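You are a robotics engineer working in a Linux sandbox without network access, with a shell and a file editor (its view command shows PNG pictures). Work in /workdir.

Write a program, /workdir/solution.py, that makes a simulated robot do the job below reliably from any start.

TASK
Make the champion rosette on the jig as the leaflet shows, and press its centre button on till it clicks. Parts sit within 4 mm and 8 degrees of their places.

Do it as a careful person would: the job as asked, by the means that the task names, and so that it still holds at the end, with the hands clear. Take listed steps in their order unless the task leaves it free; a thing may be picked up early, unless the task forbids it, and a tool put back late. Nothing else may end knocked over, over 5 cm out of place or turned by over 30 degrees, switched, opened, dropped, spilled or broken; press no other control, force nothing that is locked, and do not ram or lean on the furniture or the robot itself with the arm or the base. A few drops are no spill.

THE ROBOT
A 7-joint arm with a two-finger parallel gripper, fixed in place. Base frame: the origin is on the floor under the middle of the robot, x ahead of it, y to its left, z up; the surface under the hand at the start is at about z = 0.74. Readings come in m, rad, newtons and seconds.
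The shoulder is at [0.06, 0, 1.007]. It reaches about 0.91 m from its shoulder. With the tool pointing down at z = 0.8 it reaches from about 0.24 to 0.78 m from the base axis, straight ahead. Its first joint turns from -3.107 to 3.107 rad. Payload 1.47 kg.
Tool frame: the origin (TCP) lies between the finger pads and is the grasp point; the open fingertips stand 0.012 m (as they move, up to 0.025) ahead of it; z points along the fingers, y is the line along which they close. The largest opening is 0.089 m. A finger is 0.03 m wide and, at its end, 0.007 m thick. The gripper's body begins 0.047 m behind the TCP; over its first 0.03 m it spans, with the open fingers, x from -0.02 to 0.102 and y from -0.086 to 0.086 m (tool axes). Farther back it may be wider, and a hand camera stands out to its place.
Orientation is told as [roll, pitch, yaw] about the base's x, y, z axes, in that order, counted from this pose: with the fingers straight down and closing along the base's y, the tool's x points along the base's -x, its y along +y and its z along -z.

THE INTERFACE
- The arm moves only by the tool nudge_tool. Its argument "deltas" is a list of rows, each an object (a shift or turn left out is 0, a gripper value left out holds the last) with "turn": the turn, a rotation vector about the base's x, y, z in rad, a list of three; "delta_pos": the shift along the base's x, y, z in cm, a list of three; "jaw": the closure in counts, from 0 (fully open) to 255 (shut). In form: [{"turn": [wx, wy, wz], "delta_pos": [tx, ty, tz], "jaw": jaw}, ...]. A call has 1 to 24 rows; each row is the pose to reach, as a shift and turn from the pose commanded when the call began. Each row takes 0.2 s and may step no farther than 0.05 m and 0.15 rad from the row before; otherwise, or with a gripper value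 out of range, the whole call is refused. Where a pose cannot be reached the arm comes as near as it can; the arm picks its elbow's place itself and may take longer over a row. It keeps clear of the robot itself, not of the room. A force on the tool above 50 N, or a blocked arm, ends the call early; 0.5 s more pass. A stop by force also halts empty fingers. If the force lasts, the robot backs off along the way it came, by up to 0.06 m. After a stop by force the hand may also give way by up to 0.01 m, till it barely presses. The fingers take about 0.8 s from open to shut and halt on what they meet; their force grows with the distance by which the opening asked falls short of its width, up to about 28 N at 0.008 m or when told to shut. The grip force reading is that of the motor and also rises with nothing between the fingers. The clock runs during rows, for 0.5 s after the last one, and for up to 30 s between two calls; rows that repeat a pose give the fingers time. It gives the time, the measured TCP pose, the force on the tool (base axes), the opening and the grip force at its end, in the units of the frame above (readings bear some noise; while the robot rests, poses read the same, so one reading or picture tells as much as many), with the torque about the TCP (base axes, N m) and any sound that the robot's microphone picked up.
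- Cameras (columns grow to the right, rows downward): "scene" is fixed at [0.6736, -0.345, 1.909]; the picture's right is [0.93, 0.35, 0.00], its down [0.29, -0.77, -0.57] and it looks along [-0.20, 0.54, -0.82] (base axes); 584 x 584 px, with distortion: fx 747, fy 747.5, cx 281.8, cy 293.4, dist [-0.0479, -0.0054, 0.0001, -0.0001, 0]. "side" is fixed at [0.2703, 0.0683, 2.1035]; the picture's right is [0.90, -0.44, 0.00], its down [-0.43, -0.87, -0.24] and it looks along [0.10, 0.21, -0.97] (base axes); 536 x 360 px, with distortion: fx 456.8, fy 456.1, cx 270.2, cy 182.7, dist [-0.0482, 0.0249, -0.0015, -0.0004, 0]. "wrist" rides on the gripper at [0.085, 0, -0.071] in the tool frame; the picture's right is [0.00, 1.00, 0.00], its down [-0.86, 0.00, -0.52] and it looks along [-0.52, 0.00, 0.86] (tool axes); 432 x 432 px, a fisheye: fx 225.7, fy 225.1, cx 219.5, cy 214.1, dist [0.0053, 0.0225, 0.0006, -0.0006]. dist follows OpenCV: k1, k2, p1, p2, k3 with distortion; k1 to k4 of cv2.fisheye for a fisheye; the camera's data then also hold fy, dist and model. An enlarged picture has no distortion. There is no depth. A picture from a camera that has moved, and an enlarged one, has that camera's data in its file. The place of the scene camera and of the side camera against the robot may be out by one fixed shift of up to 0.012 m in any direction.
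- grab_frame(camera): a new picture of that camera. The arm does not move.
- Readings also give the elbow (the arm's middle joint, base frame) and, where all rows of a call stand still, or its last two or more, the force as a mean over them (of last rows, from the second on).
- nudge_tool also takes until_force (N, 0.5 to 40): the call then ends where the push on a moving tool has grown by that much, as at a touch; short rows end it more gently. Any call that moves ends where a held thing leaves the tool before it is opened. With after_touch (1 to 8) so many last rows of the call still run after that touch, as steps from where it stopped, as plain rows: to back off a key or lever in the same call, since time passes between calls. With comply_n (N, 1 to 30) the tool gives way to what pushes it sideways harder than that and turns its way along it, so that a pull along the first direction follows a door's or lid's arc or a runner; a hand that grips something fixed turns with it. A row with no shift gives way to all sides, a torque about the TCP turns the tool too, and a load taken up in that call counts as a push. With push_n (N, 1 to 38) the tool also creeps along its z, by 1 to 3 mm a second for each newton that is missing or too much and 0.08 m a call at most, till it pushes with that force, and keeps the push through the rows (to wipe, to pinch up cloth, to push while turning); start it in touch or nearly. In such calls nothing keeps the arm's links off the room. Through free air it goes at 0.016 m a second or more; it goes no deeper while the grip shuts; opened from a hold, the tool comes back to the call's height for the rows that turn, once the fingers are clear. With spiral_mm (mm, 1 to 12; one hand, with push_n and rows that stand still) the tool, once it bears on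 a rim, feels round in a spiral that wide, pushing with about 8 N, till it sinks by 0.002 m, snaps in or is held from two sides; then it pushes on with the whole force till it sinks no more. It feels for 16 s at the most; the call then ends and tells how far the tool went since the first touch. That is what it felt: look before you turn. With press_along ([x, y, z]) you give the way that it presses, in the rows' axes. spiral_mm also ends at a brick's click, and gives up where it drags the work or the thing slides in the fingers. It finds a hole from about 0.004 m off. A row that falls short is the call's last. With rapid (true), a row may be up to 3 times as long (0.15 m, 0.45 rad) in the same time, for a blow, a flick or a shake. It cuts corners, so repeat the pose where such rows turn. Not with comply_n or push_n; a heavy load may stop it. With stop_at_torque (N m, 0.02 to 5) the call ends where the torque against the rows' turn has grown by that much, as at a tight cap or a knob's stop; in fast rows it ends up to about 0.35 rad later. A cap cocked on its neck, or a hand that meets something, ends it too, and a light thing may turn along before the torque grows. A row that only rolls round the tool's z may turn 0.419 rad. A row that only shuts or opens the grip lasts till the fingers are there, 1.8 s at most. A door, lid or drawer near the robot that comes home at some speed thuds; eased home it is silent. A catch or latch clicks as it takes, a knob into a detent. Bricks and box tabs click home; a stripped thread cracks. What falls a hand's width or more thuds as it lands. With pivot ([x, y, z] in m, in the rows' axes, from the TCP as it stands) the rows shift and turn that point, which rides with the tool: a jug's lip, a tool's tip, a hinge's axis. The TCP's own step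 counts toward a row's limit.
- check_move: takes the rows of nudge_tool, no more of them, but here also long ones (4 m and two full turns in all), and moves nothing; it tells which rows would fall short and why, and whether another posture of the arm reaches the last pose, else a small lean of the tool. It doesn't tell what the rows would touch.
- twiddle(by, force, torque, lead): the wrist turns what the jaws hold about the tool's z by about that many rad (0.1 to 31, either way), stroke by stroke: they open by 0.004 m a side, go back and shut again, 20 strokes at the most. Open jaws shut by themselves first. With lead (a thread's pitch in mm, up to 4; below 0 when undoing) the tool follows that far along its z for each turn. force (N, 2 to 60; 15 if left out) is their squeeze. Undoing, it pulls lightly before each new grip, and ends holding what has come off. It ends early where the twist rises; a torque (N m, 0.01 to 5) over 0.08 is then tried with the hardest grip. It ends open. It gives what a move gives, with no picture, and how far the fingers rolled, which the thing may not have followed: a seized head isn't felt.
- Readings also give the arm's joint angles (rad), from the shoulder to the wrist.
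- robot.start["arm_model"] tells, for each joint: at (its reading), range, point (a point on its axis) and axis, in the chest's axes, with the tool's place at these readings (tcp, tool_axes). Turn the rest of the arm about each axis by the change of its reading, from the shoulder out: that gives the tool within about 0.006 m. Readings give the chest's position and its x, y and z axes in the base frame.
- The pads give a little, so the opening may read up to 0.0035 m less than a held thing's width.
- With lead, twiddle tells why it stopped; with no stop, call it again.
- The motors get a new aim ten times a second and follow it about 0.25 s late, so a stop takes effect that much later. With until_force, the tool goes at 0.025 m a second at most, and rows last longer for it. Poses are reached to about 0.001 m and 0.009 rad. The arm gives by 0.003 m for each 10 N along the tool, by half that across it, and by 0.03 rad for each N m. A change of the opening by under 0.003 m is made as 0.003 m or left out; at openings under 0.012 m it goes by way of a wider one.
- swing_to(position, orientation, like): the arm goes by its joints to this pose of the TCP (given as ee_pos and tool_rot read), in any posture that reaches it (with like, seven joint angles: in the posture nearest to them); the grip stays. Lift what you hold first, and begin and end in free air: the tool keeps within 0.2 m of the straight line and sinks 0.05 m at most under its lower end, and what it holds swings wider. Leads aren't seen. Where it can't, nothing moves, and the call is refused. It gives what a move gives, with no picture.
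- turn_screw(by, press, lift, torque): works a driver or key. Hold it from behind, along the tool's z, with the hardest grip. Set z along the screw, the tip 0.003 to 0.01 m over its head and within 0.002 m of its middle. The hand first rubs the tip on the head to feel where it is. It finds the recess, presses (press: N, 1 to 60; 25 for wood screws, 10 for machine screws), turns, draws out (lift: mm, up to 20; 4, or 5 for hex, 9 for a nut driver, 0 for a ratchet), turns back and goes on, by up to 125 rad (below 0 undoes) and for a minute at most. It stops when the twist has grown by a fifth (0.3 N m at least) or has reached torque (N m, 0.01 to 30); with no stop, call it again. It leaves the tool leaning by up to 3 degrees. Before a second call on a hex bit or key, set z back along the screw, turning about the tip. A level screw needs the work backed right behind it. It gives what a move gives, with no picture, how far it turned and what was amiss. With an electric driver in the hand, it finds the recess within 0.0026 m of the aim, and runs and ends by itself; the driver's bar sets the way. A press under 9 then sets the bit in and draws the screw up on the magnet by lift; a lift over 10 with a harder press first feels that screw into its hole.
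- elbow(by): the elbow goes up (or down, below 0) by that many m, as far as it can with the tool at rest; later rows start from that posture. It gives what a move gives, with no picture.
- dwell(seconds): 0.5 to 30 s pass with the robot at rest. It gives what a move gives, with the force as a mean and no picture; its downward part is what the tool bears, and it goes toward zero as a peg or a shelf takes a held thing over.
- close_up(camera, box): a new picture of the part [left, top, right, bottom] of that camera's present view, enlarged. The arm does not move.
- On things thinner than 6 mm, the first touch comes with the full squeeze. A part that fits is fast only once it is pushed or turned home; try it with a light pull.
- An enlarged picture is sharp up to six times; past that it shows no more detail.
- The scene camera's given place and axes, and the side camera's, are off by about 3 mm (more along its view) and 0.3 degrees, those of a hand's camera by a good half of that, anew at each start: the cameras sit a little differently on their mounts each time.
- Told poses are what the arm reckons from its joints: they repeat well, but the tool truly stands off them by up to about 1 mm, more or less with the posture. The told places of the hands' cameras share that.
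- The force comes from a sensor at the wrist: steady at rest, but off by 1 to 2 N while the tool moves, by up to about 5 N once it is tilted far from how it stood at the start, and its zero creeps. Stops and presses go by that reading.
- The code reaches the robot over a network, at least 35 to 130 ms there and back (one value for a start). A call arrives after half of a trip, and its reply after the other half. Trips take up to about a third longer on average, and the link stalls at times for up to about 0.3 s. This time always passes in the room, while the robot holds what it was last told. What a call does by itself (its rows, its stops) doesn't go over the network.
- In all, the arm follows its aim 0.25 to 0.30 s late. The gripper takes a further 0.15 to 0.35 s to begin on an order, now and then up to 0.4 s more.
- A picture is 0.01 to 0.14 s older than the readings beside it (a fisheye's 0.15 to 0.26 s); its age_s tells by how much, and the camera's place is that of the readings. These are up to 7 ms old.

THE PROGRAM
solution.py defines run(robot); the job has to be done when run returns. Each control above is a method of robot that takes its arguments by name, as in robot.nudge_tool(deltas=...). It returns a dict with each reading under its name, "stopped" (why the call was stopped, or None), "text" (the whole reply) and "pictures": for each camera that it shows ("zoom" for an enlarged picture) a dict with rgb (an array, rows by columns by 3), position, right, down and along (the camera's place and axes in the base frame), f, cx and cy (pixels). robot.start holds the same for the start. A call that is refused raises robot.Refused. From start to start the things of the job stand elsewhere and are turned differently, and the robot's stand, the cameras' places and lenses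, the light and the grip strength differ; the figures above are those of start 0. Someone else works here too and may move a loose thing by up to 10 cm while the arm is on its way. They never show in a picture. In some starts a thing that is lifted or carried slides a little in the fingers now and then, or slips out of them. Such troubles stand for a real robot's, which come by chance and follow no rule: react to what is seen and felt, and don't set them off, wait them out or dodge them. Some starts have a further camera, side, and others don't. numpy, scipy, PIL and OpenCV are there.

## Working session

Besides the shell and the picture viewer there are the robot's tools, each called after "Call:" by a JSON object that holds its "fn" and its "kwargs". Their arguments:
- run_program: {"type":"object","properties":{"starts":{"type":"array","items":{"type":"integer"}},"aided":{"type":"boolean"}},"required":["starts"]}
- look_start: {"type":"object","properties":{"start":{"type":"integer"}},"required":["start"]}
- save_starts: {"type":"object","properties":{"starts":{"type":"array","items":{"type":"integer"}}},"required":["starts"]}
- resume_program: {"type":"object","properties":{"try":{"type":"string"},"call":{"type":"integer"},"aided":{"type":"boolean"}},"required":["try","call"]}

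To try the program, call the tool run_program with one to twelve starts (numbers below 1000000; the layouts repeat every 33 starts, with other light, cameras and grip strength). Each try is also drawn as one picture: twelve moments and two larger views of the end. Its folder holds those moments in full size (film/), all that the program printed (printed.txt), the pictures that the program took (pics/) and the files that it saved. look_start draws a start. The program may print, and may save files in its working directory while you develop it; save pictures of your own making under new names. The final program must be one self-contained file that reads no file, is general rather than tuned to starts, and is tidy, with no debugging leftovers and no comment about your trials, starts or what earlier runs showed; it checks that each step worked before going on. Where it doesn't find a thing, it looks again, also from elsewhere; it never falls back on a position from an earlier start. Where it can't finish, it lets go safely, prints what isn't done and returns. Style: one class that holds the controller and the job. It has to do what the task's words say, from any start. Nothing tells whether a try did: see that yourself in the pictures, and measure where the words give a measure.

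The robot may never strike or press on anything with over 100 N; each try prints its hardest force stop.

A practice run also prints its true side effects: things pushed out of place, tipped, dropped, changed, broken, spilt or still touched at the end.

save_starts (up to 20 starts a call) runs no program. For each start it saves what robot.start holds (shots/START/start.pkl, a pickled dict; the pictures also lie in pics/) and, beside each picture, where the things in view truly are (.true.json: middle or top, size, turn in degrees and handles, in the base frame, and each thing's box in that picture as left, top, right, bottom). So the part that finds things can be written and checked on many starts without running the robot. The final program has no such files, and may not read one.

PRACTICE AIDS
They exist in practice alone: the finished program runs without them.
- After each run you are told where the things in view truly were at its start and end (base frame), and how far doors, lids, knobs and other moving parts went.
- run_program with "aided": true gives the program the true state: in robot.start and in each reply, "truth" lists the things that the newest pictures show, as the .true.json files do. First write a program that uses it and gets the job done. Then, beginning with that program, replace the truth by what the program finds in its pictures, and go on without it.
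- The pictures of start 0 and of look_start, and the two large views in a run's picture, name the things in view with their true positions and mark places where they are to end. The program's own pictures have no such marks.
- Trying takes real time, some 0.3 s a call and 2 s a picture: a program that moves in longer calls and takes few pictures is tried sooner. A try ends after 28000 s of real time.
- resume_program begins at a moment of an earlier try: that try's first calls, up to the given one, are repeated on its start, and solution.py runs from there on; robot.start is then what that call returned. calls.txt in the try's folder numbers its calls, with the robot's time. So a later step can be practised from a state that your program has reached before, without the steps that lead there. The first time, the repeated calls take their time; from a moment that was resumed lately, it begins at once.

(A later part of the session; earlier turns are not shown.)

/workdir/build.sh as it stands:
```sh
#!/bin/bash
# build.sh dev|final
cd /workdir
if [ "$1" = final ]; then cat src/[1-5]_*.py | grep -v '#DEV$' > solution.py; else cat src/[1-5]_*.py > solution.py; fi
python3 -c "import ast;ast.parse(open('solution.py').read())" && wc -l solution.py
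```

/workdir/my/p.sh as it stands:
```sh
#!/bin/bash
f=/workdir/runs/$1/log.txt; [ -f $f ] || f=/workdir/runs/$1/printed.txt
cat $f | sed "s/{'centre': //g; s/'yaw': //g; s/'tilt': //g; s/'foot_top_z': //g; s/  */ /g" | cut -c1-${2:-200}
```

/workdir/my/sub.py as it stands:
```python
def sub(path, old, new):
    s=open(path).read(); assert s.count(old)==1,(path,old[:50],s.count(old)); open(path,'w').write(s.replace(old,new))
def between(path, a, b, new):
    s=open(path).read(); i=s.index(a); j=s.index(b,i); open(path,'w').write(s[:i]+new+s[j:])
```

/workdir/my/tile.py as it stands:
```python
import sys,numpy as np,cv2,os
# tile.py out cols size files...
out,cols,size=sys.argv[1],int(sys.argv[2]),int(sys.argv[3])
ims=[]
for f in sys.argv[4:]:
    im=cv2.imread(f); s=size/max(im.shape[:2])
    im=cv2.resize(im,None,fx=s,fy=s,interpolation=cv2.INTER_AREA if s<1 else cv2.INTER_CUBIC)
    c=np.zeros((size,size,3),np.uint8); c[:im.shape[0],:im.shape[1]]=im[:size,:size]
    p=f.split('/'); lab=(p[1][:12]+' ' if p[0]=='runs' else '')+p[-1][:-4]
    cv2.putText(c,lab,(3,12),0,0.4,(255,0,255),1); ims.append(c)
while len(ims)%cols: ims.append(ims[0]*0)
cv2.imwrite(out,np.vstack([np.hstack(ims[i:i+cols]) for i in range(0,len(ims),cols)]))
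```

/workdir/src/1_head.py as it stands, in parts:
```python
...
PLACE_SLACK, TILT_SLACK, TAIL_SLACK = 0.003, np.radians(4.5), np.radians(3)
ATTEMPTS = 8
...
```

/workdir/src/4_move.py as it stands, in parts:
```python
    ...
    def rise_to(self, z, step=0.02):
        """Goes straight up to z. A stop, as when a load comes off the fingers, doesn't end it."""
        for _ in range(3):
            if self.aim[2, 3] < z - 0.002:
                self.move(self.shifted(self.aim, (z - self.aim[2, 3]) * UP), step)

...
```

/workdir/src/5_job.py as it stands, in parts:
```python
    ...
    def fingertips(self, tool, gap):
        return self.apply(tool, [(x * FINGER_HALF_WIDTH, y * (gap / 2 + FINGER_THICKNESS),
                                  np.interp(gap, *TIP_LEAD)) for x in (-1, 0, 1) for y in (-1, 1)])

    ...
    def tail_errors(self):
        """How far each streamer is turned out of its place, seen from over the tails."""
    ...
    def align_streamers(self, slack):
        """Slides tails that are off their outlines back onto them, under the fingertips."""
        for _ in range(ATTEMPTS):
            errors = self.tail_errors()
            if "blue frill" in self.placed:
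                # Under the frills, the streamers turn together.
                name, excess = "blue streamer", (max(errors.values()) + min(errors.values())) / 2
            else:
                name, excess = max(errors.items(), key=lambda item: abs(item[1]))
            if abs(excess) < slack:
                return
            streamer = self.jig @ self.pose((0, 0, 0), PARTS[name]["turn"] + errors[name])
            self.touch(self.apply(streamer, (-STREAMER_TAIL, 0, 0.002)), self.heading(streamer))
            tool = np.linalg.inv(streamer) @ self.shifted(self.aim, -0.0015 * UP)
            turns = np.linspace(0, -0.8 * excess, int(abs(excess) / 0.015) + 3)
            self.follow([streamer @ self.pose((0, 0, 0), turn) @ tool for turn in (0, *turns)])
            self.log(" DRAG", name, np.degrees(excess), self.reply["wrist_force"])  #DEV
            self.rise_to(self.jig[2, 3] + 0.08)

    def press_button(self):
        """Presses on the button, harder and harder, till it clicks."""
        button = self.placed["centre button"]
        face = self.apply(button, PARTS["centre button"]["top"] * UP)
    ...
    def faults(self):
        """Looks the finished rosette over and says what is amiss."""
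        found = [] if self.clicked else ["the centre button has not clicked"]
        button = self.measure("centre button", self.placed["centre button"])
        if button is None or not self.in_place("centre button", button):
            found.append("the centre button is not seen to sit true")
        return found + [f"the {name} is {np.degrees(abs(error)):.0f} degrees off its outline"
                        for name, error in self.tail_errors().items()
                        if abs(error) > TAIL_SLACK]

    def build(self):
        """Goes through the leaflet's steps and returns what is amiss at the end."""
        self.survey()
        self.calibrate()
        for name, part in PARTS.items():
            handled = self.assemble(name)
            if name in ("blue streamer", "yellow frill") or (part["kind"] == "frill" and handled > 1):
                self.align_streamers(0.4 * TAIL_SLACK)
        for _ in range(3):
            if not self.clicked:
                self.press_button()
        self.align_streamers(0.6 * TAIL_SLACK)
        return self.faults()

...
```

```bash
cd /workdir && f=""; for s in 4 16 20 27; do f="$f $(ls runs/013_start$s/pics/*wrist.png | tail -1) $(ls runs/013_start$s/pics/*zoom.png | tail -1)"; done; python3 my/tile.py my/a.png 4 400 $f; for s in 4 16 20 27; do echo == $s; my/p.sh 013_start$s 170 | grep -A17 "DROP red"; done
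```

```text
== 4
[84.5] DROP red streamer 0.632 [-3.65 99.37 47.12 -0.06 -0.16 -4.18]
[86.4] SETBACK red streamer test drop
[89.3] measure red streamer [0.232, 0.459, 0.749], -45.0, 36, [0.74, 0.759]}
[89.3] fit 0.058 [-5.75 -7.86 0.01 0. 0. -2.04] 0.174 [10.32 2.21 55.35]
[89.3] tilted 0.211 [ 1.33 -0.48 6.56 -7.94 0.06 0.15]
[89.3] red streamer below 0.708
[91.5] near 0.748 [-0.42 1.51 -0. ]
[91.5] measure red streamer [0.232, 0.459, 0.749], -45.0, 36, [0.74, 0.759]}
[91.5] fit 0.462 [-0.72 1.19 -0.04 0. 0. -0.97] 0.591 [ -0.56 -2.75 -31.86]
[91.5] tilted 0.988 [ 0.3 0.51 26.46 -35.84 -0.78 -0.37]
[91.5] PLACE red streamer [-40.13 102.91 -9.43 -35.33 -7.03 18.98]
[97.1] SETBACK red streamer the fingers met something above the red streamer
[100.3] measure red streamer [0.232, 0.459, 0.749], -45.0, 36, [0.74, 0.759]}
[100.3] fit 1.0 [ 1.34 -1.06 0.03 0. 0. 0.18] 1.0 [-0.05 -0.1 0.55]
[100.3] PLACE red streamer [-38.59 102.57 -8.77 -35.34 -6.97 19.16]
[104.4] SETBACK red streamer the fingers met something above the red streamer
[107.5] measure red streamer [0.232, 0.459, 0.749], -45.0, 36, [0.74, 0.759]}
[107.5] fit 1.0 [ 0.11 0.19 0.03 0. 0. -0.01] 1.0 [-0.06 -0.12 0.64]
== 16
[83.0] DROP red streamer 0.358 [-29.09 156.44 46.52 -0.13 -0.09 -15.82]
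[84.6] SETBACK red streamer test drop
[87.3] measure red streamer [0.615, 0.226, 0.753], -105.0, 6, [0.751, 0.756]}
[87.3] fit 0.25 [ 2.33 -2.43 -0.01 -0. 0. 0.32] 1.0 [ -2.41 4.4 -49.05]
[87.3] PLACE red streamer [-80.78 139.2 -2.25 -0.11 -0.1 4.43]
[94.1] take gap 24.8 0.7 [0.5, 1.0, 2.3] lean 0.147 turn -38.141 short [-0.42 0.49 6.97] 
[94.1] measure red streamer held [0.614, 0.222, 0.753], -105.0, 6, [0.751, 0.756]}
[94.1] fit 0.601 [ 0.58 -3.8 -0.01 0. 0. -0.48] 0.649 [ 1.03 -0.32 13.3 ]
[94.1] tilted 0.664 [ 1.07 -0.3 13.58 3.24 0.33 0.51]
[94.1] SETBACK red streamer the red streamer is not in the fingers
[97.4] measure red streamer [0.615, 0.225, 0.753], -105.0, 6, [0.751, 0.756]}
[97.4] fit 1.0 [ 0.3 -2.2 -0.08 0. 0. -0.04] 1.0 [-0.1 -0. -1.12]
[97.4] PLACE red streamer [-80.31 137.04 -2.33 -0.11 -0.1 4.39]
[104.2] take gap 24.0 0.9 [0.5, 0.8, 2.5] lean 0.144 turn -38.005 short [-0.13 0.14 6.94] 
[104.2] measure red streamer held [0.614, 0.22, 0.753], -105.0, 7, [0.75, 0.756]}
[104.2] fit 0.483 [-0.4 -3.29 0.01 0. 0. -0.59] 0.614 [ 1.46 -0.27 15.77]
[104.2] tilted 0.634 [0.06 0.03 0.47 3.41 0.14 0.03]
[104.2] SETBACK red streamer the red streamer is not in the fingers
== 20
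[98.0] DROP red streamer 0.408 [-36.86 149.01 47. 0.09 -0.18 -15.56]
[99.5] SETBACK red streamer test drop
[102.3] measure red streamer [0.24, 0.477, 0.749], -61.0, 34, [0.74, 0.758]}
[102.3] fit 0.231 [ 2.49 -6.08 -0.01 -0. 0. -0.03] 0.293 [ -1.22 1.1 -14.33]
[102.3] tilted 0.301 [ -0.82 0.96 -12.09 1.87 23.54 1.35]
[102.3] red streamer below 0.765
[104.9] near 0.764 [-0.24 0.08 0. ]
[104.9] measure red streamer [0.24, 0.477, 0.749], -61.0, 34, [0.74, 0.758]}
[104.9] fit 0.494 [ 1.04 -2.58 -0.02 -0. 0. 1.06] 0.634 [ -0.17 2.44 -29.35]
[104.9] tilted 0.956 [-0.07 -0.31 25.15 34.74 0.07 -0.06]
[104.9] fit 0.445 [ 1.35 -1.7 0.01 0. 0. 0.87] 0.598 [ 0.51 1.6 -17.45]
[104.9] tilted 0.956 [-0.06 -0.32 25.25 34.75 0.04 -0.06]
[104.9] fit 0.35 [ 1.15 -2.38 -0.01 -0. -0. -1.18] 0.61 [ -3.74 2.13 -25.53]
[104.9] tilted 0.956 [ 3.64 -0.33 25.34 34.73 0.05 -0.07]
[104.9] fit 0.468 [ 0.89 -2.82 -0.05 -0. 0. 1.1 ] 0.628 [ -0.36 2.68 -33.25]
[104.9] tilted 0.956 [-0.06 -0.31 25.09 34.75 0.06 -0.05]
[104.9] fit 0.298 [ 0.37 -3.83 -0.03 -0. 0. 1.07] 0.628 [ -0.67 3.66 -43.18]
[104.9] tilted 0.956 [-0.06 -0.31 25.01 34.76 0.06 -0.06]
== 27
[84.6] DROP red streamer 0.214 [-68.92 184.49 46.45 -0.1 0.08 -17.49]
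[86.2] SETBACK red streamer test drop
[89.1] measure red streamer [0.297, 0.446, 0.754], -62.0, 0, [0.753, 0.755]}
[89.1] fit 0.244 [ 2.11 3.95 -0.01 0. 0. 0.04] 1.0 [ -2.25 -3.93 -48.43]
[89.1] PLACE red streamer [-128.11 149.9 -1.99 -0.12 0.07 2.7 ]
[96.7] EXTRA {'stopped': 'stopped in row 2: the held thing left the tool; the commanded pose is now the measured one'}
[96.7] take gap 24.0 0.7 [-0.6, -0.9, 1.3] lean 19.985 turn -34.398 short [-0.27 0.19 4.89] flat
[96.7] measure red streamer held [0.296, 0.449, 0.754], -64.0, 8, [0.751, 0.758]}
[96.7] fit 0.445 [ 1.08 -0.31 0.02 -0. 0. -0.58] 0.64 [-3.28 0.54 19.27]
[96.7] tilted 0.879 [ 0.41 0.09 1.14 -0.55 24.99 -2.47]
[96.7] SETBACK red streamer the red streamer is not in the fingers
[100.1] measure red streamer [0.295, 0.451, 0.754], -64.0, 0, [0.753, 0.755]}
[100.1] fit 0.994 [ 0.89 2.22 -0.01 0. 0. -1.84] 0.994 [ 0.02 0.01 -0.26]
[100.1] PLACE red streamer [-127.33 152.16 -2.01 -0.12 0.07 0.86]
[107.6] take gap 25.2 2.8 [1.1, -0.7, 2.9] lean 0.137 turn -36.804 short [0.73 0.25 6.72] 
[107.6] measure red streamer held [0.294, 0.453, 0.755], -65.0, 8, [0.751, 0.758]}
[107.6] fit 0.529 [-0.42 0.45 0.04 -0. -0. -0.14] 0.649 [ 1.23 0.57 12.6 ]
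[107.6] tilted 0.657 [ 0.05 -0.08 1.03 -4.7 -0.24 -0.08]
```

View /workdir/my/a.png

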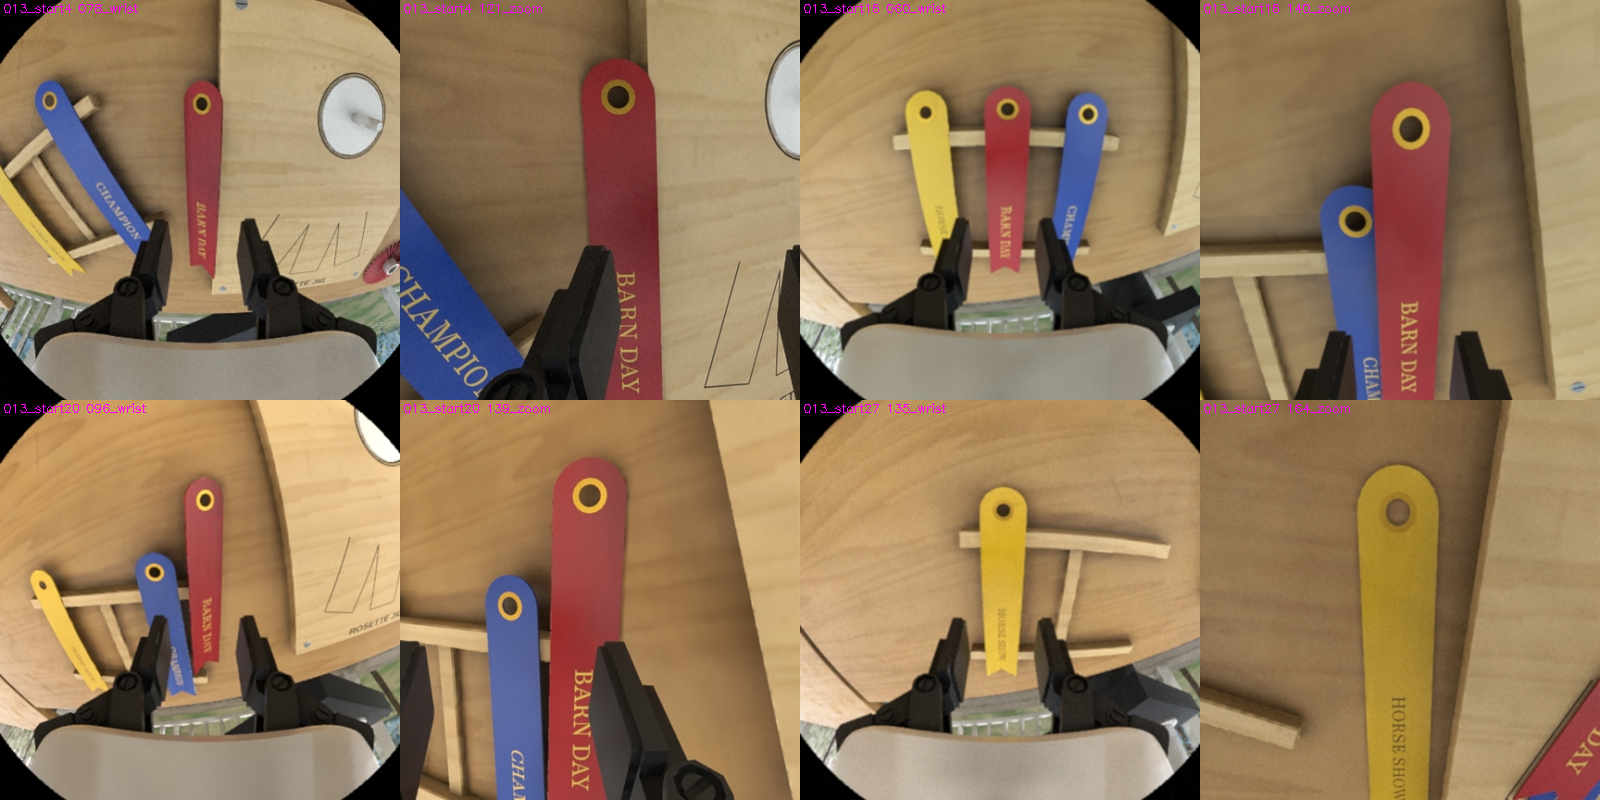

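```bash
cd /workdir && grep -n -i -B3 -A3 "left the tool" runs/007_start3/printed.txt | cut -c1-220 | head -30; python3 - <<'E'
import sys; sys.path.insert(0,'my')
from sub import *
J='src/5_job.py'
sub(J,'''        """Slides tails that are off their outlines back onto them, under the fingertips."""
        for _ in range(ATTEMPTS):
            errors = self.tail_errors()
''','''        """Slides tails back onto their outlines, under the fingertips. Returns the errors left."""
        errors = self.tail_errors()
        for _ in range(ATTEMPTS):
''')
sub(J,'''            if abs(excess) < slack:
                return
''','''            if abs(excess) < slack:
                break
''')
sub(J,'''            self.rise_to(self.jig[2, 3] + 0.08)

''','''            self.rise_to(self.jig[2, 3] + 0.08)
            errors = self.tail_errors()
        return errors

''')
sub(J,'''        self.align_streamers(0.6 * TAIL_SLACK)
''','')
sub(J,'for name, error in self.tail_errors().items()\n','for name, error in self.align_streamers(0.6 * TAIL_SLACK).items()\n')
sub(J,'"""Looks the finished rosette over and says what is amiss."""','"""Looks the finished rosette over, straightens its tails and says what is amiss."""')
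E
./build.sh dev
```

```text
97-[207.5]   measure yellow frill  0.978 [-0.08 -1.22 -0.13  0.   -0.01  0.  ] 0.973 [-0.53 -0.1  -0.91  0.25 -0.23  0.  ] {'centre': [0.582, 0.097, 0.746], 'yaw': 148.0, 'tilt': 0, 'foot_top_z': [0.74, 0.752]}
98-[213.9]  gap 31.7 21.5 [0.2, -0.2, 0.5] lean 0.011
99-[213.9]   measure yellow frill held 0.909 [-0.25  0.01 -0.22  0.   -0.01 -0.  ] 0.916 [-1.06 -0.19 -1.07  0.01  0.21  0.  ] {'centre': [0.582, 0.097, 0.746], 'yaw': 148.0, 'tilt': 0, 'foot_top_z': [0.74, 0.752]}
100:[217.3] EXTRA {'stopped': 'stopped in row 6: the held thing left the tool; the commanded pose is now the measured one'}
101-[226.8]   measure yellow frill held 0.183 [-6.34 -1.59  0.05  0.    0.    0.  ] 0.222 [ 4.99  1.1   4.4   1.73 -5.28 -0.  ] {'centre': [0.552, 0.194, 0.746], 'yaw': 178.0, 'tilt': 0, 'foot_top_z': [0.74, 0.752]}
102-[226.8]   measure yellow frill  0.151 [ 5.02  0.66  0.01  0.    0.   -0.  ] 0.218 [-10.28  -4.18 -10.75 -25.25   8.44   0.  ] {'centre': [0.552, 0.194, 0.746], 'yaw': 178.0, 'tilt': 0, 'foot_top_z': [0.74, 0.752]}
103-[226.8] yellow frill spotted scene 0.852
--
128-[276.2]   press 34 [ 2.05 -1.14  4.1   0.17  0.11 -0.  ] [-8.9, -10.5, 34.1] 
129-[278.1] EXTRA {'heard': 'snap'}
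130-[278.1]   press 38 [ 1.48 -1.03  5.1   0.11 -0.11  0.  ] [-12.6, -14.3, 39.4] 
131:[279.4] EXTRA {'stopped': 'stopped in row 4: the held thing left the tool; the commanded pose is now the measured one'}
132-[282.2]   measure centre button  1.0 [ 0.54 -0.6  -0.31 -0.01 -0.02 -0.  ] 1.0 [-1.93  0.86 -3.7   0.03 -0.22  0.  ] {'centre': [0.395, 0.396, 0.779], 'yaw': -45.0, 'tilt': 0, 'foot_top_z': [0.773, 0.786]}
133-[282.2] {'backing disc': {'centre': [0.395, 0.396, 0.768], 'yaw': -163.0, 'tilt': 0, 'foot_top_z': [0.753, 0.783]}, 'red streamer': {'centre': [0.333, 0.366, 0.757], 'yaw': -65.0, 'tilt': 0, 'foot_top_z': [0.756, 0.7
1218 solution.py
```

Call:
{"fn": "run_program", "kwargs": {"starts": [106,108,109,110,112,113,116,120,121,122,123,124], "aided": true}}

```text
start 106: the program ran to its end; ended at 329 s after 239 calls; force stops 0; side effects: none; picture: runs/014_start106/film.png
truly, at the start (base frame, m): backing disc middle [0.07, 0.737, 0.755], turned -66.0 degrees; red streamer middle [0.19, 0.606, 0.753], turned -56.0 degrees; yellow streamer middle [0.159, 0.652, 0.753], turned -56.0 degrees; blue streamer middle [0.22, 0.56, 0.753], turned -56.0 degrees; blue frill middle [0.626, 0.422, 0.749], turned -153.0 degrees; red frill middle [0.723, 0.246, 0.748], turned 43.0 degrees; yellow frill middle [0.526, 0.315, 0.746], turned 66.0 degrees; centre button middle [0.446, 0.2, 0.747], turned 38.0 degrees; streamer rest middle [0.185, 0.603, 0.746], turned -56.0 degrees
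truly, at the end (base frame, m): red streamer middle [0.369, 0.473, 0.757], turned -65.0 degrees; yellow streamer middle [0.402, 0.439, 0.758], turned -25.0 degrees; blue streamer middle [0.382, 0.453, 0.759], turned -45.0 degrees; blue frill middle [0.431, 0.502, 0.769], turned -146.0 degrees; red frill middle [0.432, 0.502, 0.771], turned 67.0 degrees; yellow frill middle [0.432, 0.502, 0.773], turned 76.0 degrees; centre button middle [0.431, 0.501, 0.779], turned -45.0 degrees; streamer rest middle [0.185, 0.603, 0.746], turned -56.0 degrees
Trying the blue frill again: the blue frill is not in the fingers.
The rosette is finished.

start 108: the program ran to its end; ended at 309 s after 239 calls; force stops 0; side effects: none; picture: runs/014_start108/film.png
truly, at the start (base frame, m): backing disc middle [0.343, 0.622, 0.755], turned 11.0 degrees; red streamer middle [0.176, 0.576, 0.753], turned -47.0 degrees; yellow streamer middle [0.139, 0.617, 0.753], turned -47.0 degrees; blue streamer middle [0.214, 0.536, 0.753], turned -47.0 degrees; blue frill middle [0.659, 0.334, 0.749], turned -45.0 degrees; red frill middle [0.471, 0.175, 0.748], turned -148.0 degrees; yellow frill middle [0.61, 0.082, 0.746], turned 74.0 degrees; centre button middle [0.756, 0.26, 0.747], turned -32.0 degrees
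truly, at the end (base frame, m): red streamer middle [0.404, 0.438, 0.757], turned -66.0 degrees; yellow streamer middle [0.436, 0.404, 0.758], turned -26.0 degrees; blue streamer middle [0.417, 0.417, 0.759], turned -46.0 degrees; blue frill middle [0.467, 0.466, 0.769], turned -30.0 degrees; red frill middle [0.467, 0.466, 0.771], turned -127.0 degrees; yellow frill middle [0.467, 0.466, 0.773], turned 110.0 degrees; centre button middle [0.467, 0.466, 0.779], turned -45.0 degrees; streamer rest middle [0.172, 0.572, 0.746], turned -47.0 degrees
Trying the centre button again: stopped in row 6: the held thing left the tool; the commanded pose is now the measured one.
The rosette is finished.

start 109: the program ran to its end; ended at 328 s after 246 calls; force stops 0; side effects: none; picture: runs/014_start109/film.png
truly, at the start (base frame, m): backing disc middle [0.392, 0.656, 0.755], turned 23.0 degrees; red streamer middle [0.216, 0.647, 0.753], turned -59.0 degrees; yellow streamer middle [0.187, 0.694, 0.753], turned -59.0 degrees; blue streamer middle [0.244, 0.6, 0.753], turned -59.0 degrees; blue frill middle [0.646, 0.355, 0.749], turned 70.0 degrees; red frill middle [0.558, 0.227, 0.748], turned 131.0 degrees; yellow frill middle [0.595, 0.104, 0.746], turned -146.0 degrees; centre button middle [0.786, 0.215, 0.747], turned 160.0 degrees; streamer rest middle [0.211, 0.644, 0.746], turned -59.0 degrees
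truly, at the end (base frame, m): red streamer middle [0.404, 0.436, 0.757], turned -64.0 degrees; yellow streamer middle [0.438, 0.404, 0.758], turned -24.0 degrees; blue streamer middle [0.418, 0.417, 0.759], turned -44.0 degrees; blue frill middle [0.466, 0.467, 0.769], turned 85.0 degrees; red frill middle [0.466, 0.467, 0.771], turned 153.0 degrees; yellow frill middle [0.466, 0.467, 0.773], turned -111.0 degrees; centre button middle [0.466, 0.466, 0.779], turned -41.0 degrees; streamer rest middle [0.211, 0.644, 0.746], turned -59.0 degrees
The rosette is finished.

start 110: the program ran to its end; ended at 318 s after 239 calls; force stops 0; side effects: none; picture: runs/014_start110/film.png
truly, at the start (base frame, m): backing disc middle [0.344, 0.615, 0.755], turned 41.0 degrees; red streamer middle [0.185, 0.54, 0.753], turned -33.0 degrees; yellow streamer middle [0.139, 0.57, 0.753], turned -33.0 degrees; blue streamer middle [0.231, 0.51, 0.753], turned -33.0 degrees; blue frill middle [0.615, 0.31, 0.749], turned -100.0 degrees; red frill middle [0.447, 0.235, 0.748], turned -168.0 degrees; yellow frill middle [0.813, 0.197, 0.746], turned 123.0 degrees; centre button middle [0.622, 0.131, 0.747], turned 149.0 degrees
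truly, at the end (base frame, m): red streamer middle [0.404, 0.437, 0.757], turned -65.0 degrees; yellow streamer middle [0.437, 0.404, 0.758], turned -25.0 degrees; blue streamer middle [0.418, 0.418, 0.759], turned -45.0 degrees; blue frill middle [0.467, 0.466, 0.769], turned -84.0 degrees; red frill middle [0.466, 0.466, 0.771], turned -154.0 degrees; yellow frill middle [0.466, 0.466, 0.773], turned 154.0 degrees; centre button middle [0.466, 0.466, 0.779], turned -45.0 degrees; streamer rest middle [0.182, 0.535, 0.746], turned -33.0 degrees
Looking again: the yellow streamer lies where the hand can't take it.
The rosette is finished.

start 112: the program ran to its end; ended at 343 s after 269 calls; force stops 0; side effects: none; picture: runs/014_start112/film.png
truly, at the start (base frame, m): backing disc middle [0.327, 0.756, 0.755], turned -142.0 degrees; red streamer middle [0.171, 0.643, 0.753], turned -38.0 degrees; yellow streamer middle [0.127, 0.677, 0.753], turned -38.0 degrees; blue streamer middle [0.214, 0.609, 0.753], turned -38.0 degrees; blue frill middle [0.616, 0.441, 0.749], turned 47.0 degrees; red frill middle [0.463, 0.334, 0.748], turned 82.0 degrees; yellow frill middle [0.676, 0.298, 0.746], turned 22.0 degrees; centre button middle [0.544, 0.236, 0.747], turned -115.0 degrees; streamer rest middle [0.167, 0.639, 0.746], turned -38.0 degrees
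truly, at the end (base frame, m): red streamer middle [0.369, 0.542, 0.757], turned -64.0 degrees; yellow streamer middle [0.403, 0.509, 0.758], turned -24.0 degrees; blue streamer middle [0.382, 0.522, 0.759], turned -44.0 degrees; blue frill middle [0.43, 0.572, 0.769], turned 55.0 degrees; red frill middle [0.43, 0.572, 0.771], turned 88.0 degrees; yellow frill middle [0.43, 0.572, 0.773], turned 41.0 degrees; centre button middle [0.431, 0.572, 0.779], turned -45.0 degrees; streamer rest middle [0.167, 0.639, 0.746], turned -38.0 degrees
Trying the centre button again: stopped in row 6: the held thing left the tool; the commanded pose is now the measured one.
The rosette is finished.

start 113: the program ran to its end; ended at 307 s after 236 calls; force stops 0; side effects: none; picture: runs/014_start113/film.png
truly, at the start (base frame, m): backing disc middle [0.414, 0.559, 0.755], turned 144.0 degrees; red streamer middle [0.192, 0.497, 0.753], turned -29.0 degrees; yellow streamer middle [0.144, 0.523, 0.753], turned -29.0 degrees; blue streamer middle [0.241, 0.471, 0.753], turned -29.0 degrees; blue frill middle [0.646, 0.293, 0.749], turned 7.0 degrees; red frill middle [0.501, 0.122, 0.748], turned 138.0 degrees; yellow frill middle [0.635, 0.092, 0.746], turned -45.0 degrees; centre button middle [0.726, 0.196, 0.747], turned 149.0 degrees; streamer rest middle [0.19, 0.492, 0.746], turned -29.0 degrees
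truly, at the end (base frame, m): red streamer middle [0.404, 0.367, 0.757], turned -65.0 degrees; yellow streamer middle [0.437, 0.333, 0.758], turned -25.0 degrees; blue streamer middle [0.417, 0.347, 0.759], turned -45.0 degrees; blue frill middle [0.466, 0.396, 0.769], turned 22.0 degrees; red frill middle [0.466, 0.396, 0.771], turned 168.0 degrees; yellow frill middle [0.466, 0.396, 0.773], turned -9.0 degrees; centre button middle [0.466, 0.396, 0.779], turned -45.0 degrees; streamer rest middle [0.19, 0.491, 0.746], turned -29.0 degrees; rosette leaflet middle [0.713, 0.549, 0.873], turned -47.0 degrees
Trying the blue streamer again: the blue streamer did not come up with the hand.
The rosette is finished.

start 116: the program ran to its end; ended at 184 s after 128 calls; force stops 0; side effects: none; picture: runs/014_start116/film.png
truly, at the start (base frame, m): backing disc middle [0.251, 0.641, 0.755], turned -23.0 degrees; red streamer middle [0.049, 0.539, 0.753], turned -74.0 degrees; yellow streamer middle [0.034, 0.592, 0.753], turned -74.0 degrees; blue streamer middle [0.064, 0.486, 0.753], turned -74.0 degrees; blue frill middle [0.459, 0.367, 0.749], turned 130.0 degrees; red frill middle [0.342, 0.21, 0.748], turned -65.0 degrees; yellow frill middle [0.576, 0.213, 0.746], turned 3.0 degrees; centre button middle [0.517, 0.135, 0.747], turned -55.0 degrees; streamer rest middle [0.043, 0.538, 0.746], turned -74.0 degrees
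truly, at the end (base frame, m): backing disc middle [0.325, 0.467, 0.768], turned -21.0 degrees; red streamer middle [0.262, 0.437, 0.771], turned -73.0 degrees; yellow streamer middle [0.034, 0.592, 0.753], turned -74.0 degrees; blue streamer middle [0.064, 0.486, 0.753], turned -74.0 degrees; blue frill middle [0.459, 0.367, 0.749], turned 130.0 degrees; red frill middle [0.342, 0.21, 0.748], turned -65.0 degrees; yellow frill middle [0.576, 0.213, 0.746], turned 3.0 degrees; centre button middle [0.517, 0.135, 0.747], turned -55.0 degrees; rosette leaflet middle [0.439, 0.731, 0.873], turned -56.0 degrees; streamer rest middle [0.043, 0.538, 0.746], turned -74.0 degrees
Trying the red streamer again: the red streamer is not in the fingers.
Trying the red streamer again: the red streamer is not in the fingers.
Trying the red streamer again: the red streamer is not in the fingers.
Trying the red streamer again: the red streamer is not in the fingers.
Trying the red streamer again: the red streamer is not in the fingers.
Trying the red streamer again: the red streamer is not in the fingers.
Trying the red streamer again: the red streamer is not in the fingers.
Traceback (most recent call last):
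  File "solution.py", line 1199, in make
    faults = self.build()
  File "solution.py", line 1188, in build
    handled = self.assemble(name)
  File "solution.py", line 1103, in assemble
    raise RuntimeError(f"the {name} could not be brought to its place")
RuntimeError: the red streamer could not be brought to its place
Not done: the red streamer could not be brought to its place; the red streamer is not on; the yellow streamer is not on; the blue streamer is not on; the blue frill is not on; the red frill is not on; the yellow frill is not on; the centre button is not on; the centre button is not pressed home.

start 120: the program ran to its end; ended at 309 s after 236 calls; force stops 0; side effects: none; picture: runs/014_start120/film.png
truly, at the start (base frame, m): backing disc middle [0.208, 0.346, 0.755], turned -144.0 degrees; red streamer middle [0.164, 0.624, 0.753], turned -69.0 degrees; yellow streamer middle [0.144, 0.675, 0.753], turned -69.0 degrees; blue streamer middle [0.185, 0.573, 0.753], turned -69.0 degrees; blue frill middle [0.525, 0.377, 0.749], turned 118.0 degrees; red frill middle [0.667, 0.191, 0.748], turned -60.0 degrees; yellow frill middle [0.39, 0.279, 0.746], turned 62.0 degrees; centre button middle [0.457, 0.214, 0.747], turned -12.0 degrees; streamer rest middle [0.159, 0.622, 0.746], turned -69.0 degrees
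truly, at the end (base frame, m): red streamer middle [0.332, 0.508, 0.757], turned -65.0 degrees; yellow streamer middle [0.366, 0.475, 0.758], turned -25.0 degrees; blue streamer middle [0.346, 0.489, 0.759], turned -45.0 degrees; blue frill middle [0.395, 0.537, 0.769], turned 123.0 degrees; red frill middle [0.395, 0.537, 0.771], turned -32.0 degrees; yellow frill middle [0.395, 0.538, 0.773], turned 66.0 degrees; centre button middle [0.395, 0.537, 0.779], turned -45.0 degrees; streamer rest middle [0.159, 0.622, 0.746], turned -69.0 degrees
The rosette is finished.

start 121: the program ran to its end; ended at 309 s after 229 calls; force stops 0; side effects: none; picture: runs/014_start121/film.png
truly, at the start (base frame, m): backing disc middle [0.212, 0.675, 0.755], turned -22.0 degrees; red streamer middle [0.125, 0.534, 0.753], turned -58.0 degrees; yellow streamer middle [0.096, 0.58, 0.753], turned -58.0 degrees; blue streamer middle [0.155, 0.487, 0.753], turned -58.0 degrees; blue frill middle [0.573, 0.338, 0.749], turned -41.0 degrees; red frill middle [0.492, 0.223, 0.748], turned -50.0 degrees; yellow frill middle [0.379, 0.152, 0.746], turned -157.0 degrees; centre button middle [0.647, 0.243, 0.747], turned 4.0 degrees; rosette leaflet middle [0.577, 0.636, 0.873], turned -40.0 degrees; streamer rest middle [0.12, 0.531, 0.746], turned -58.0 degrees
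truly, at the end (base frame, m): red streamer middle [0.333, 0.437, 0.757], turned -65.0 degrees; yellow streamer middle [0.367, 0.403, 0.758], turned -24.0 degrees; blue streamer middle [0.347, 0.416, 0.759], turned -44.0 degrees; blue frill middle [0.396, 0.466, 0.769], turned -29.0 degrees; red frill middle [0.396, 0.466, 0.771], turned -33.0 degrees; yellow frill middle [0.396, 0.466, 0.773], turned -138.0 degrees; centre button middle [0.396, 0.466, 0.779], turned -45.0 degrees; streamer rest middle [0.12, 0.531, 0.746], turned -58.0 degrees; rosette leaflet middle [0.577, 0.636, 0.873], turned -40.0 degrees
The rosette is finished.

start 122: the program ran to its end; ended at 745 s after 508 calls; force stops 0; side effects: none; picture: runs/014_start122/film.png
truly, at the start (base frame, m): backing disc middle [0.301, 0.233, 0.755], turned -33.0 degrees; red streamer middle [0.186, 0.469, 0.753], turned -25.0 degrees; yellow streamer middle [0.136, 0.493, 0.753], turned -25.0 degrees; blue streamer middle [0.235, 0.446, 0.753], turned -25.0 degrees; blue frill middle [0.575, 0.208, 0.749], turned -135.0 degrees; red frill middle [0.616, 0.047, 0.748], turned -63.0 degrees; yellow frill middle [0.797, 0.21, 0.746], turned -31.0 degrees; centre button middle [0.727, 0.08, 0.747], turned -139.0 degrees; streamer rest middle [0.183, 0.464, 0.746], turned -25.0 degrees; rosette leaflet middle [0.632, 0.563, 0.873], turned -35.0 degrees
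truly, at the end (base frame, m): red streamer middle [0.445, 0.321, 0.757], turned -55.0 degrees; yellow streamer middle [0.466, 0.301, 0.758], turned -31.0 degrees; blue streamer middle [0.448, 0.316, 0.759], turned -50.0 degrees; blue frill middle [0.502, 0.36, 0.769], turned -95.0 degrees; red frill middle [0.502, 0.36, 0.771], turned -4.0 degrees; yellow frill middle [0.501, 0.36, 0.773], turned 1.0 degrees; centre button middle [0.501, 0.36, 0.779], turned -41.0 degrees; rosette leaflet middle [0.632, 0.563, 0.873], turned -35.0 degrees; streamer rest middle [0.183, 0.464, 0.746], turned -25.0 degrees
Trying the centre button again: the centre button would not go on.
Not done: the red streamer is 5 degrees off its outline; the yellow streamer is 7 degrees off its outline; the blue streamer is 5 degrees off its outline.

start 123: the program ran to its end; ended at 322 s after 245 calls; force stops 0; side effects: none; picture: runs/014_start123/film.png
truly, at the start (base frame, m): backing disc middle [0.237, 0.697, 0.755], turned 59.0 degrees; red streamer middle [0.116, 0.547, 0.753], turned -26.0 degrees; yellow streamer middle [0.067, 0.571, 0.753], turned -26.0 degrees; blue streamer middle [0.166, 0.523, 0.753], turned -26.0 degrees; blue frill middle [0.615, 0.41, 0.749], turned 40.0 degrees; red frill middle [0.416, 0.215, 0.748], turned 162.0 degrees; yellow frill middle [0.648, 0.204, 0.746], turned -1.0 degrees; centre button middle [0.523, 0.283, 0.747], turned 40.0 degrees; streamer rest middle [0.114, 0.542, 0.746], turned -26.0 degrees
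truly, at the end (base frame, m): red streamer middle [0.332, 0.437, 0.757], turned -65.0 degrees; yellow streamer middle [0.366, 0.404, 0.758], turned -25.0 degrees; blue streamer middle [0.346, 0.417, 0.759], turned -45.0 degrees; blue frill middle [0.395, 0.466, 0.769], turned 53.0 degrees; red frill middle [0.395, 0.466, 0.771], turned 176.0 degrees; yellow frill middle [0.396, 0.467, 0.773], turned 24.0 degrees; centre button middle [0.395, 0.466, 0.779], turned -46.0 degrees; streamer rest middle [0.114, 0.542, 0.746], turned -26.0 degrees; rosette leaflet middle [0.473, 0.726, 0.873], turned -39.0 degrees
Trying the blue frill again: the blue frill is not in the fingers.
The rosette is finished.

start 124: the program ran to its end; ended at 302 s after 226 calls; force stops 0; side effects: none; picture: runs/014_start124/film.png
truly, at the start (base frame, m): backing disc middle [0.58, 0.394, 0.755], turned 30.0 degrees; red streamer middle [0.413, 0.446, 0.753], turned -98.0 degrees; yellow streamer middle [0.42, 0.5, 0.753], turned -98.0 degrees; blue streamer middle [0.405, 0.391, 0.753], turned -98.0 degrees; blue frill middle [0.647, 0.001, 0.749], turned -1.0 degrees; red frill middle [0.457, -0.009, 0.748], turned -89.0 degrees; yellow frill middle [0.448, -0.13, 0.746], turned 162.0 degrees; centre button middle [0.351, -0.014, 0.747], turned -57.0 degrees; streamer rest middle [0.407, 0.446, 0.746], turned -98.0 degrees
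truly, at the end (base frame, m): red streamer middle [0.494, 0.223, 0.757], turned -110.0 degrees; yellow streamer middle [0.495, 0.176, 0.758], turned -70.0 degrees; blue streamer middle [0.49, 0.2, 0.759], turned -90.0 degrees; blue frill middle [0.559, 0.2, 0.77], turned 29.0 degrees; red frill middle [0.559, 0.2, 0.771], turned -56.0 degrees; yellow frill middle [0.56, 0.2, 0.773], turned -150.0 degrees; centre button middle [0.559, 0.2, 0.779], turned -89.0 degrees; rosette leaflet middle [0.786, 0.309, 0.873], turned -88.0 degrees; streamer rest middle [0.407, 0.446, 0.746], turned -98.0 degrees
The rosette is finished.
```

```bash
cd /workdir; my/p.sh 014_start116 150 | sed -n '/red streamer spotted/,$p' | head -42; f="$(ls runs/014_start116/pics/*zoom.png | tail -19 | head -8)"; python3 my/tile.py my/a.png 4 400 $f
```

```text
[64.6] red streamer spotted 0.825 [121.1 560.88 751.5 ]
[70.4] near 0.865 [-4.27 -2.59 0. ]
[70.4] measure red streamer [0.049, 0.539, 0.753], -74.0, 0, [0.752, 0.753]}
[70.4] fit 0.788 [-1.28 0.11 0.02 0. 0. 0.08] 0.795 [0.04 0.01 0.32]
[70.4] fit 0.321 [-0.55 -0.54 0.15 -0. 0.01 -0.77] 0.795 [ 0.8 0.81 12.12]
[70.4] fit 0.759 [-1.16 0.09 0.28 -0. 0.02 0.08] 0.795 [0.42 0.08 4.02]
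[70.4] fit 0.805 [-1.35 0.13 -0.27 0. -0.02 0.11] 0.795 [-0.4 -0.06 -3.35]
[70.4] fit 0.322 [-1.57 0.53 -0.11 0. -0. 1.38] 0.526 [ -4.31 -0.49 -14.1 ]
[70.4] tilted 0.558 [ 5.72 -0.03 0.28 6.13 0.41 -0.05]
[70.4] fit 0.287 [-3.37 2.71 -0. 0. -0. 0.05] 0.526 [ -3.73 -2.89 -24.18]
[70.4] tilted 0.551 [ 5.72 -0.02 0.19 5.58 0.35 -0.03]
[70.4] fit 0.293 [-2.48 3.62 -0. 0. -0. 0.06] 0.299 [-1.77 -0.91 -7.3 ]
[70.4] tilted 0.409 [ 2.35 0.25 1.24 0.73 -41.81 5.42]
[80.7] take gap 25.2 3.1 [0.2, 1.2, 0.8] lean 20.071 turn -74.918 short [-0.04 0.04 0.27] flat
[80.7] measure red streamer held [0.049, 0.54, 0.753], -74.0, 0, [0.752, 0.753]}
[80.7] fit 0.944 [-0.55 0.11 -0.25 0. -0.01 -0.15] 0.969 [ 0.53 0.01 -4.19]
[85.4] measure red streamer held [0.263, 0.437, 0.805], -65.0, 0, [0.804, 0.806]}
[85.4] fit 0.992 [-0.34 0.18 -0.04 0. -0.01 -0.02] 0.992 [ 0.07 -0. -0.54]
[87.6] measure red streamer held [0.263, 0.438, 0.788], -65.0, 0, [0.787, 0.789]}
[87.6] fit 1.0 [-0.04 -0.55 -0.01 0. 0. -0.09] 1.0 [ 0.02 0. -0.2 ]
[92.0] tap red streamer [-0.11 0.6 -4.72] [0.3, 0.8, -0.3] False [ 0.4 1.02 -0. ]
[92.0] measure red streamer held [0.262, 0.438, 0.781], -65.0, 1, [0.778, 0.783]}
[92.0] fit 1.0 [ 0.46 0.16 0.12 -0. -0.01 -0.05] 0.961 [-0.22 -0.01 1.72]
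[92.0] STARTED red streamer (0, 0)
[94.8] lowered [ 0.62 -0.02 13.68 0.22 0.12 -0.25] [0.3, 0.5, -0.5] True
[97.9] measure red streamer [0.259, 0.442, 0.82], -68.0, 11, [0.804, 0.837]}
[97.9] fit 0.276 [ 9.59 -8.86 0. -0. -0. -4.82] 0.45 [-8.66 6.9 56.67]
[97.9] tilted 0.981 [ -3.46 2.11 17.73 0.55 -10.52 1.36]
[97.9] PLACE red streamer [ -1.73 1.14 74.41 0.1 -10.53 -3.51]
[106.0] take gap 24.1 0.0 [0.4, 0.6, 0.0] lean 30.576 turn -44.684 short [-0.68 -0.54 0.05] flat
[106.0] measure red streamer held [0.261, 0.439, 0.772], -72.0, 10, [0.756, 0.787]}
[106.0] fit 0.246 [ 7.96 -7.74 0. 0. 0. -3.23] 0.407 [ 2.33 0.7 -16.23]
[106.0] tilted 0.407 [ 0.03 -0.01 -0.29 -0.71 -0. 0.01]
[106.0] SETBACK red streamer the red streamer is not in the fingers
[109.0] measure red streamer [0.261, 0.439, 0.772], -72.0, 10, [0.756, 0.787]}
[109.0] fit 0.451 [-10.06 -1.4 -0. -0. -0. -3.23] 0.424 [-0.22 -0.95 -7.01]
[109.0] tilted 0.783 [ 1.69 -5.42 -33. -28.03 3.44 0.42]
[109.0] PLACE red streamer [ -4.63 -5.36 40.32 -27.33 -5.23 -8.72]
[117.7] take gap 24.1 0.1 [0.0, 0.7, -0.5] lean 37.929 turn -39.219 short [-0.22 -0.45 0.25] flat
[117.7] measure red streamer held [0.261, 0.439, 0.772], -72.0, 10, [0.756, 0.787]}
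[117.7] fit 0.669 [ 0.35 4.71 -0.06 0. 0. -1.57] 0.656 [ 0.6 0.03 -3.72]
[117.7] tilted 0.492 [ 1.86 0.12 -3.02 9.59 26.23 -4.14]
```

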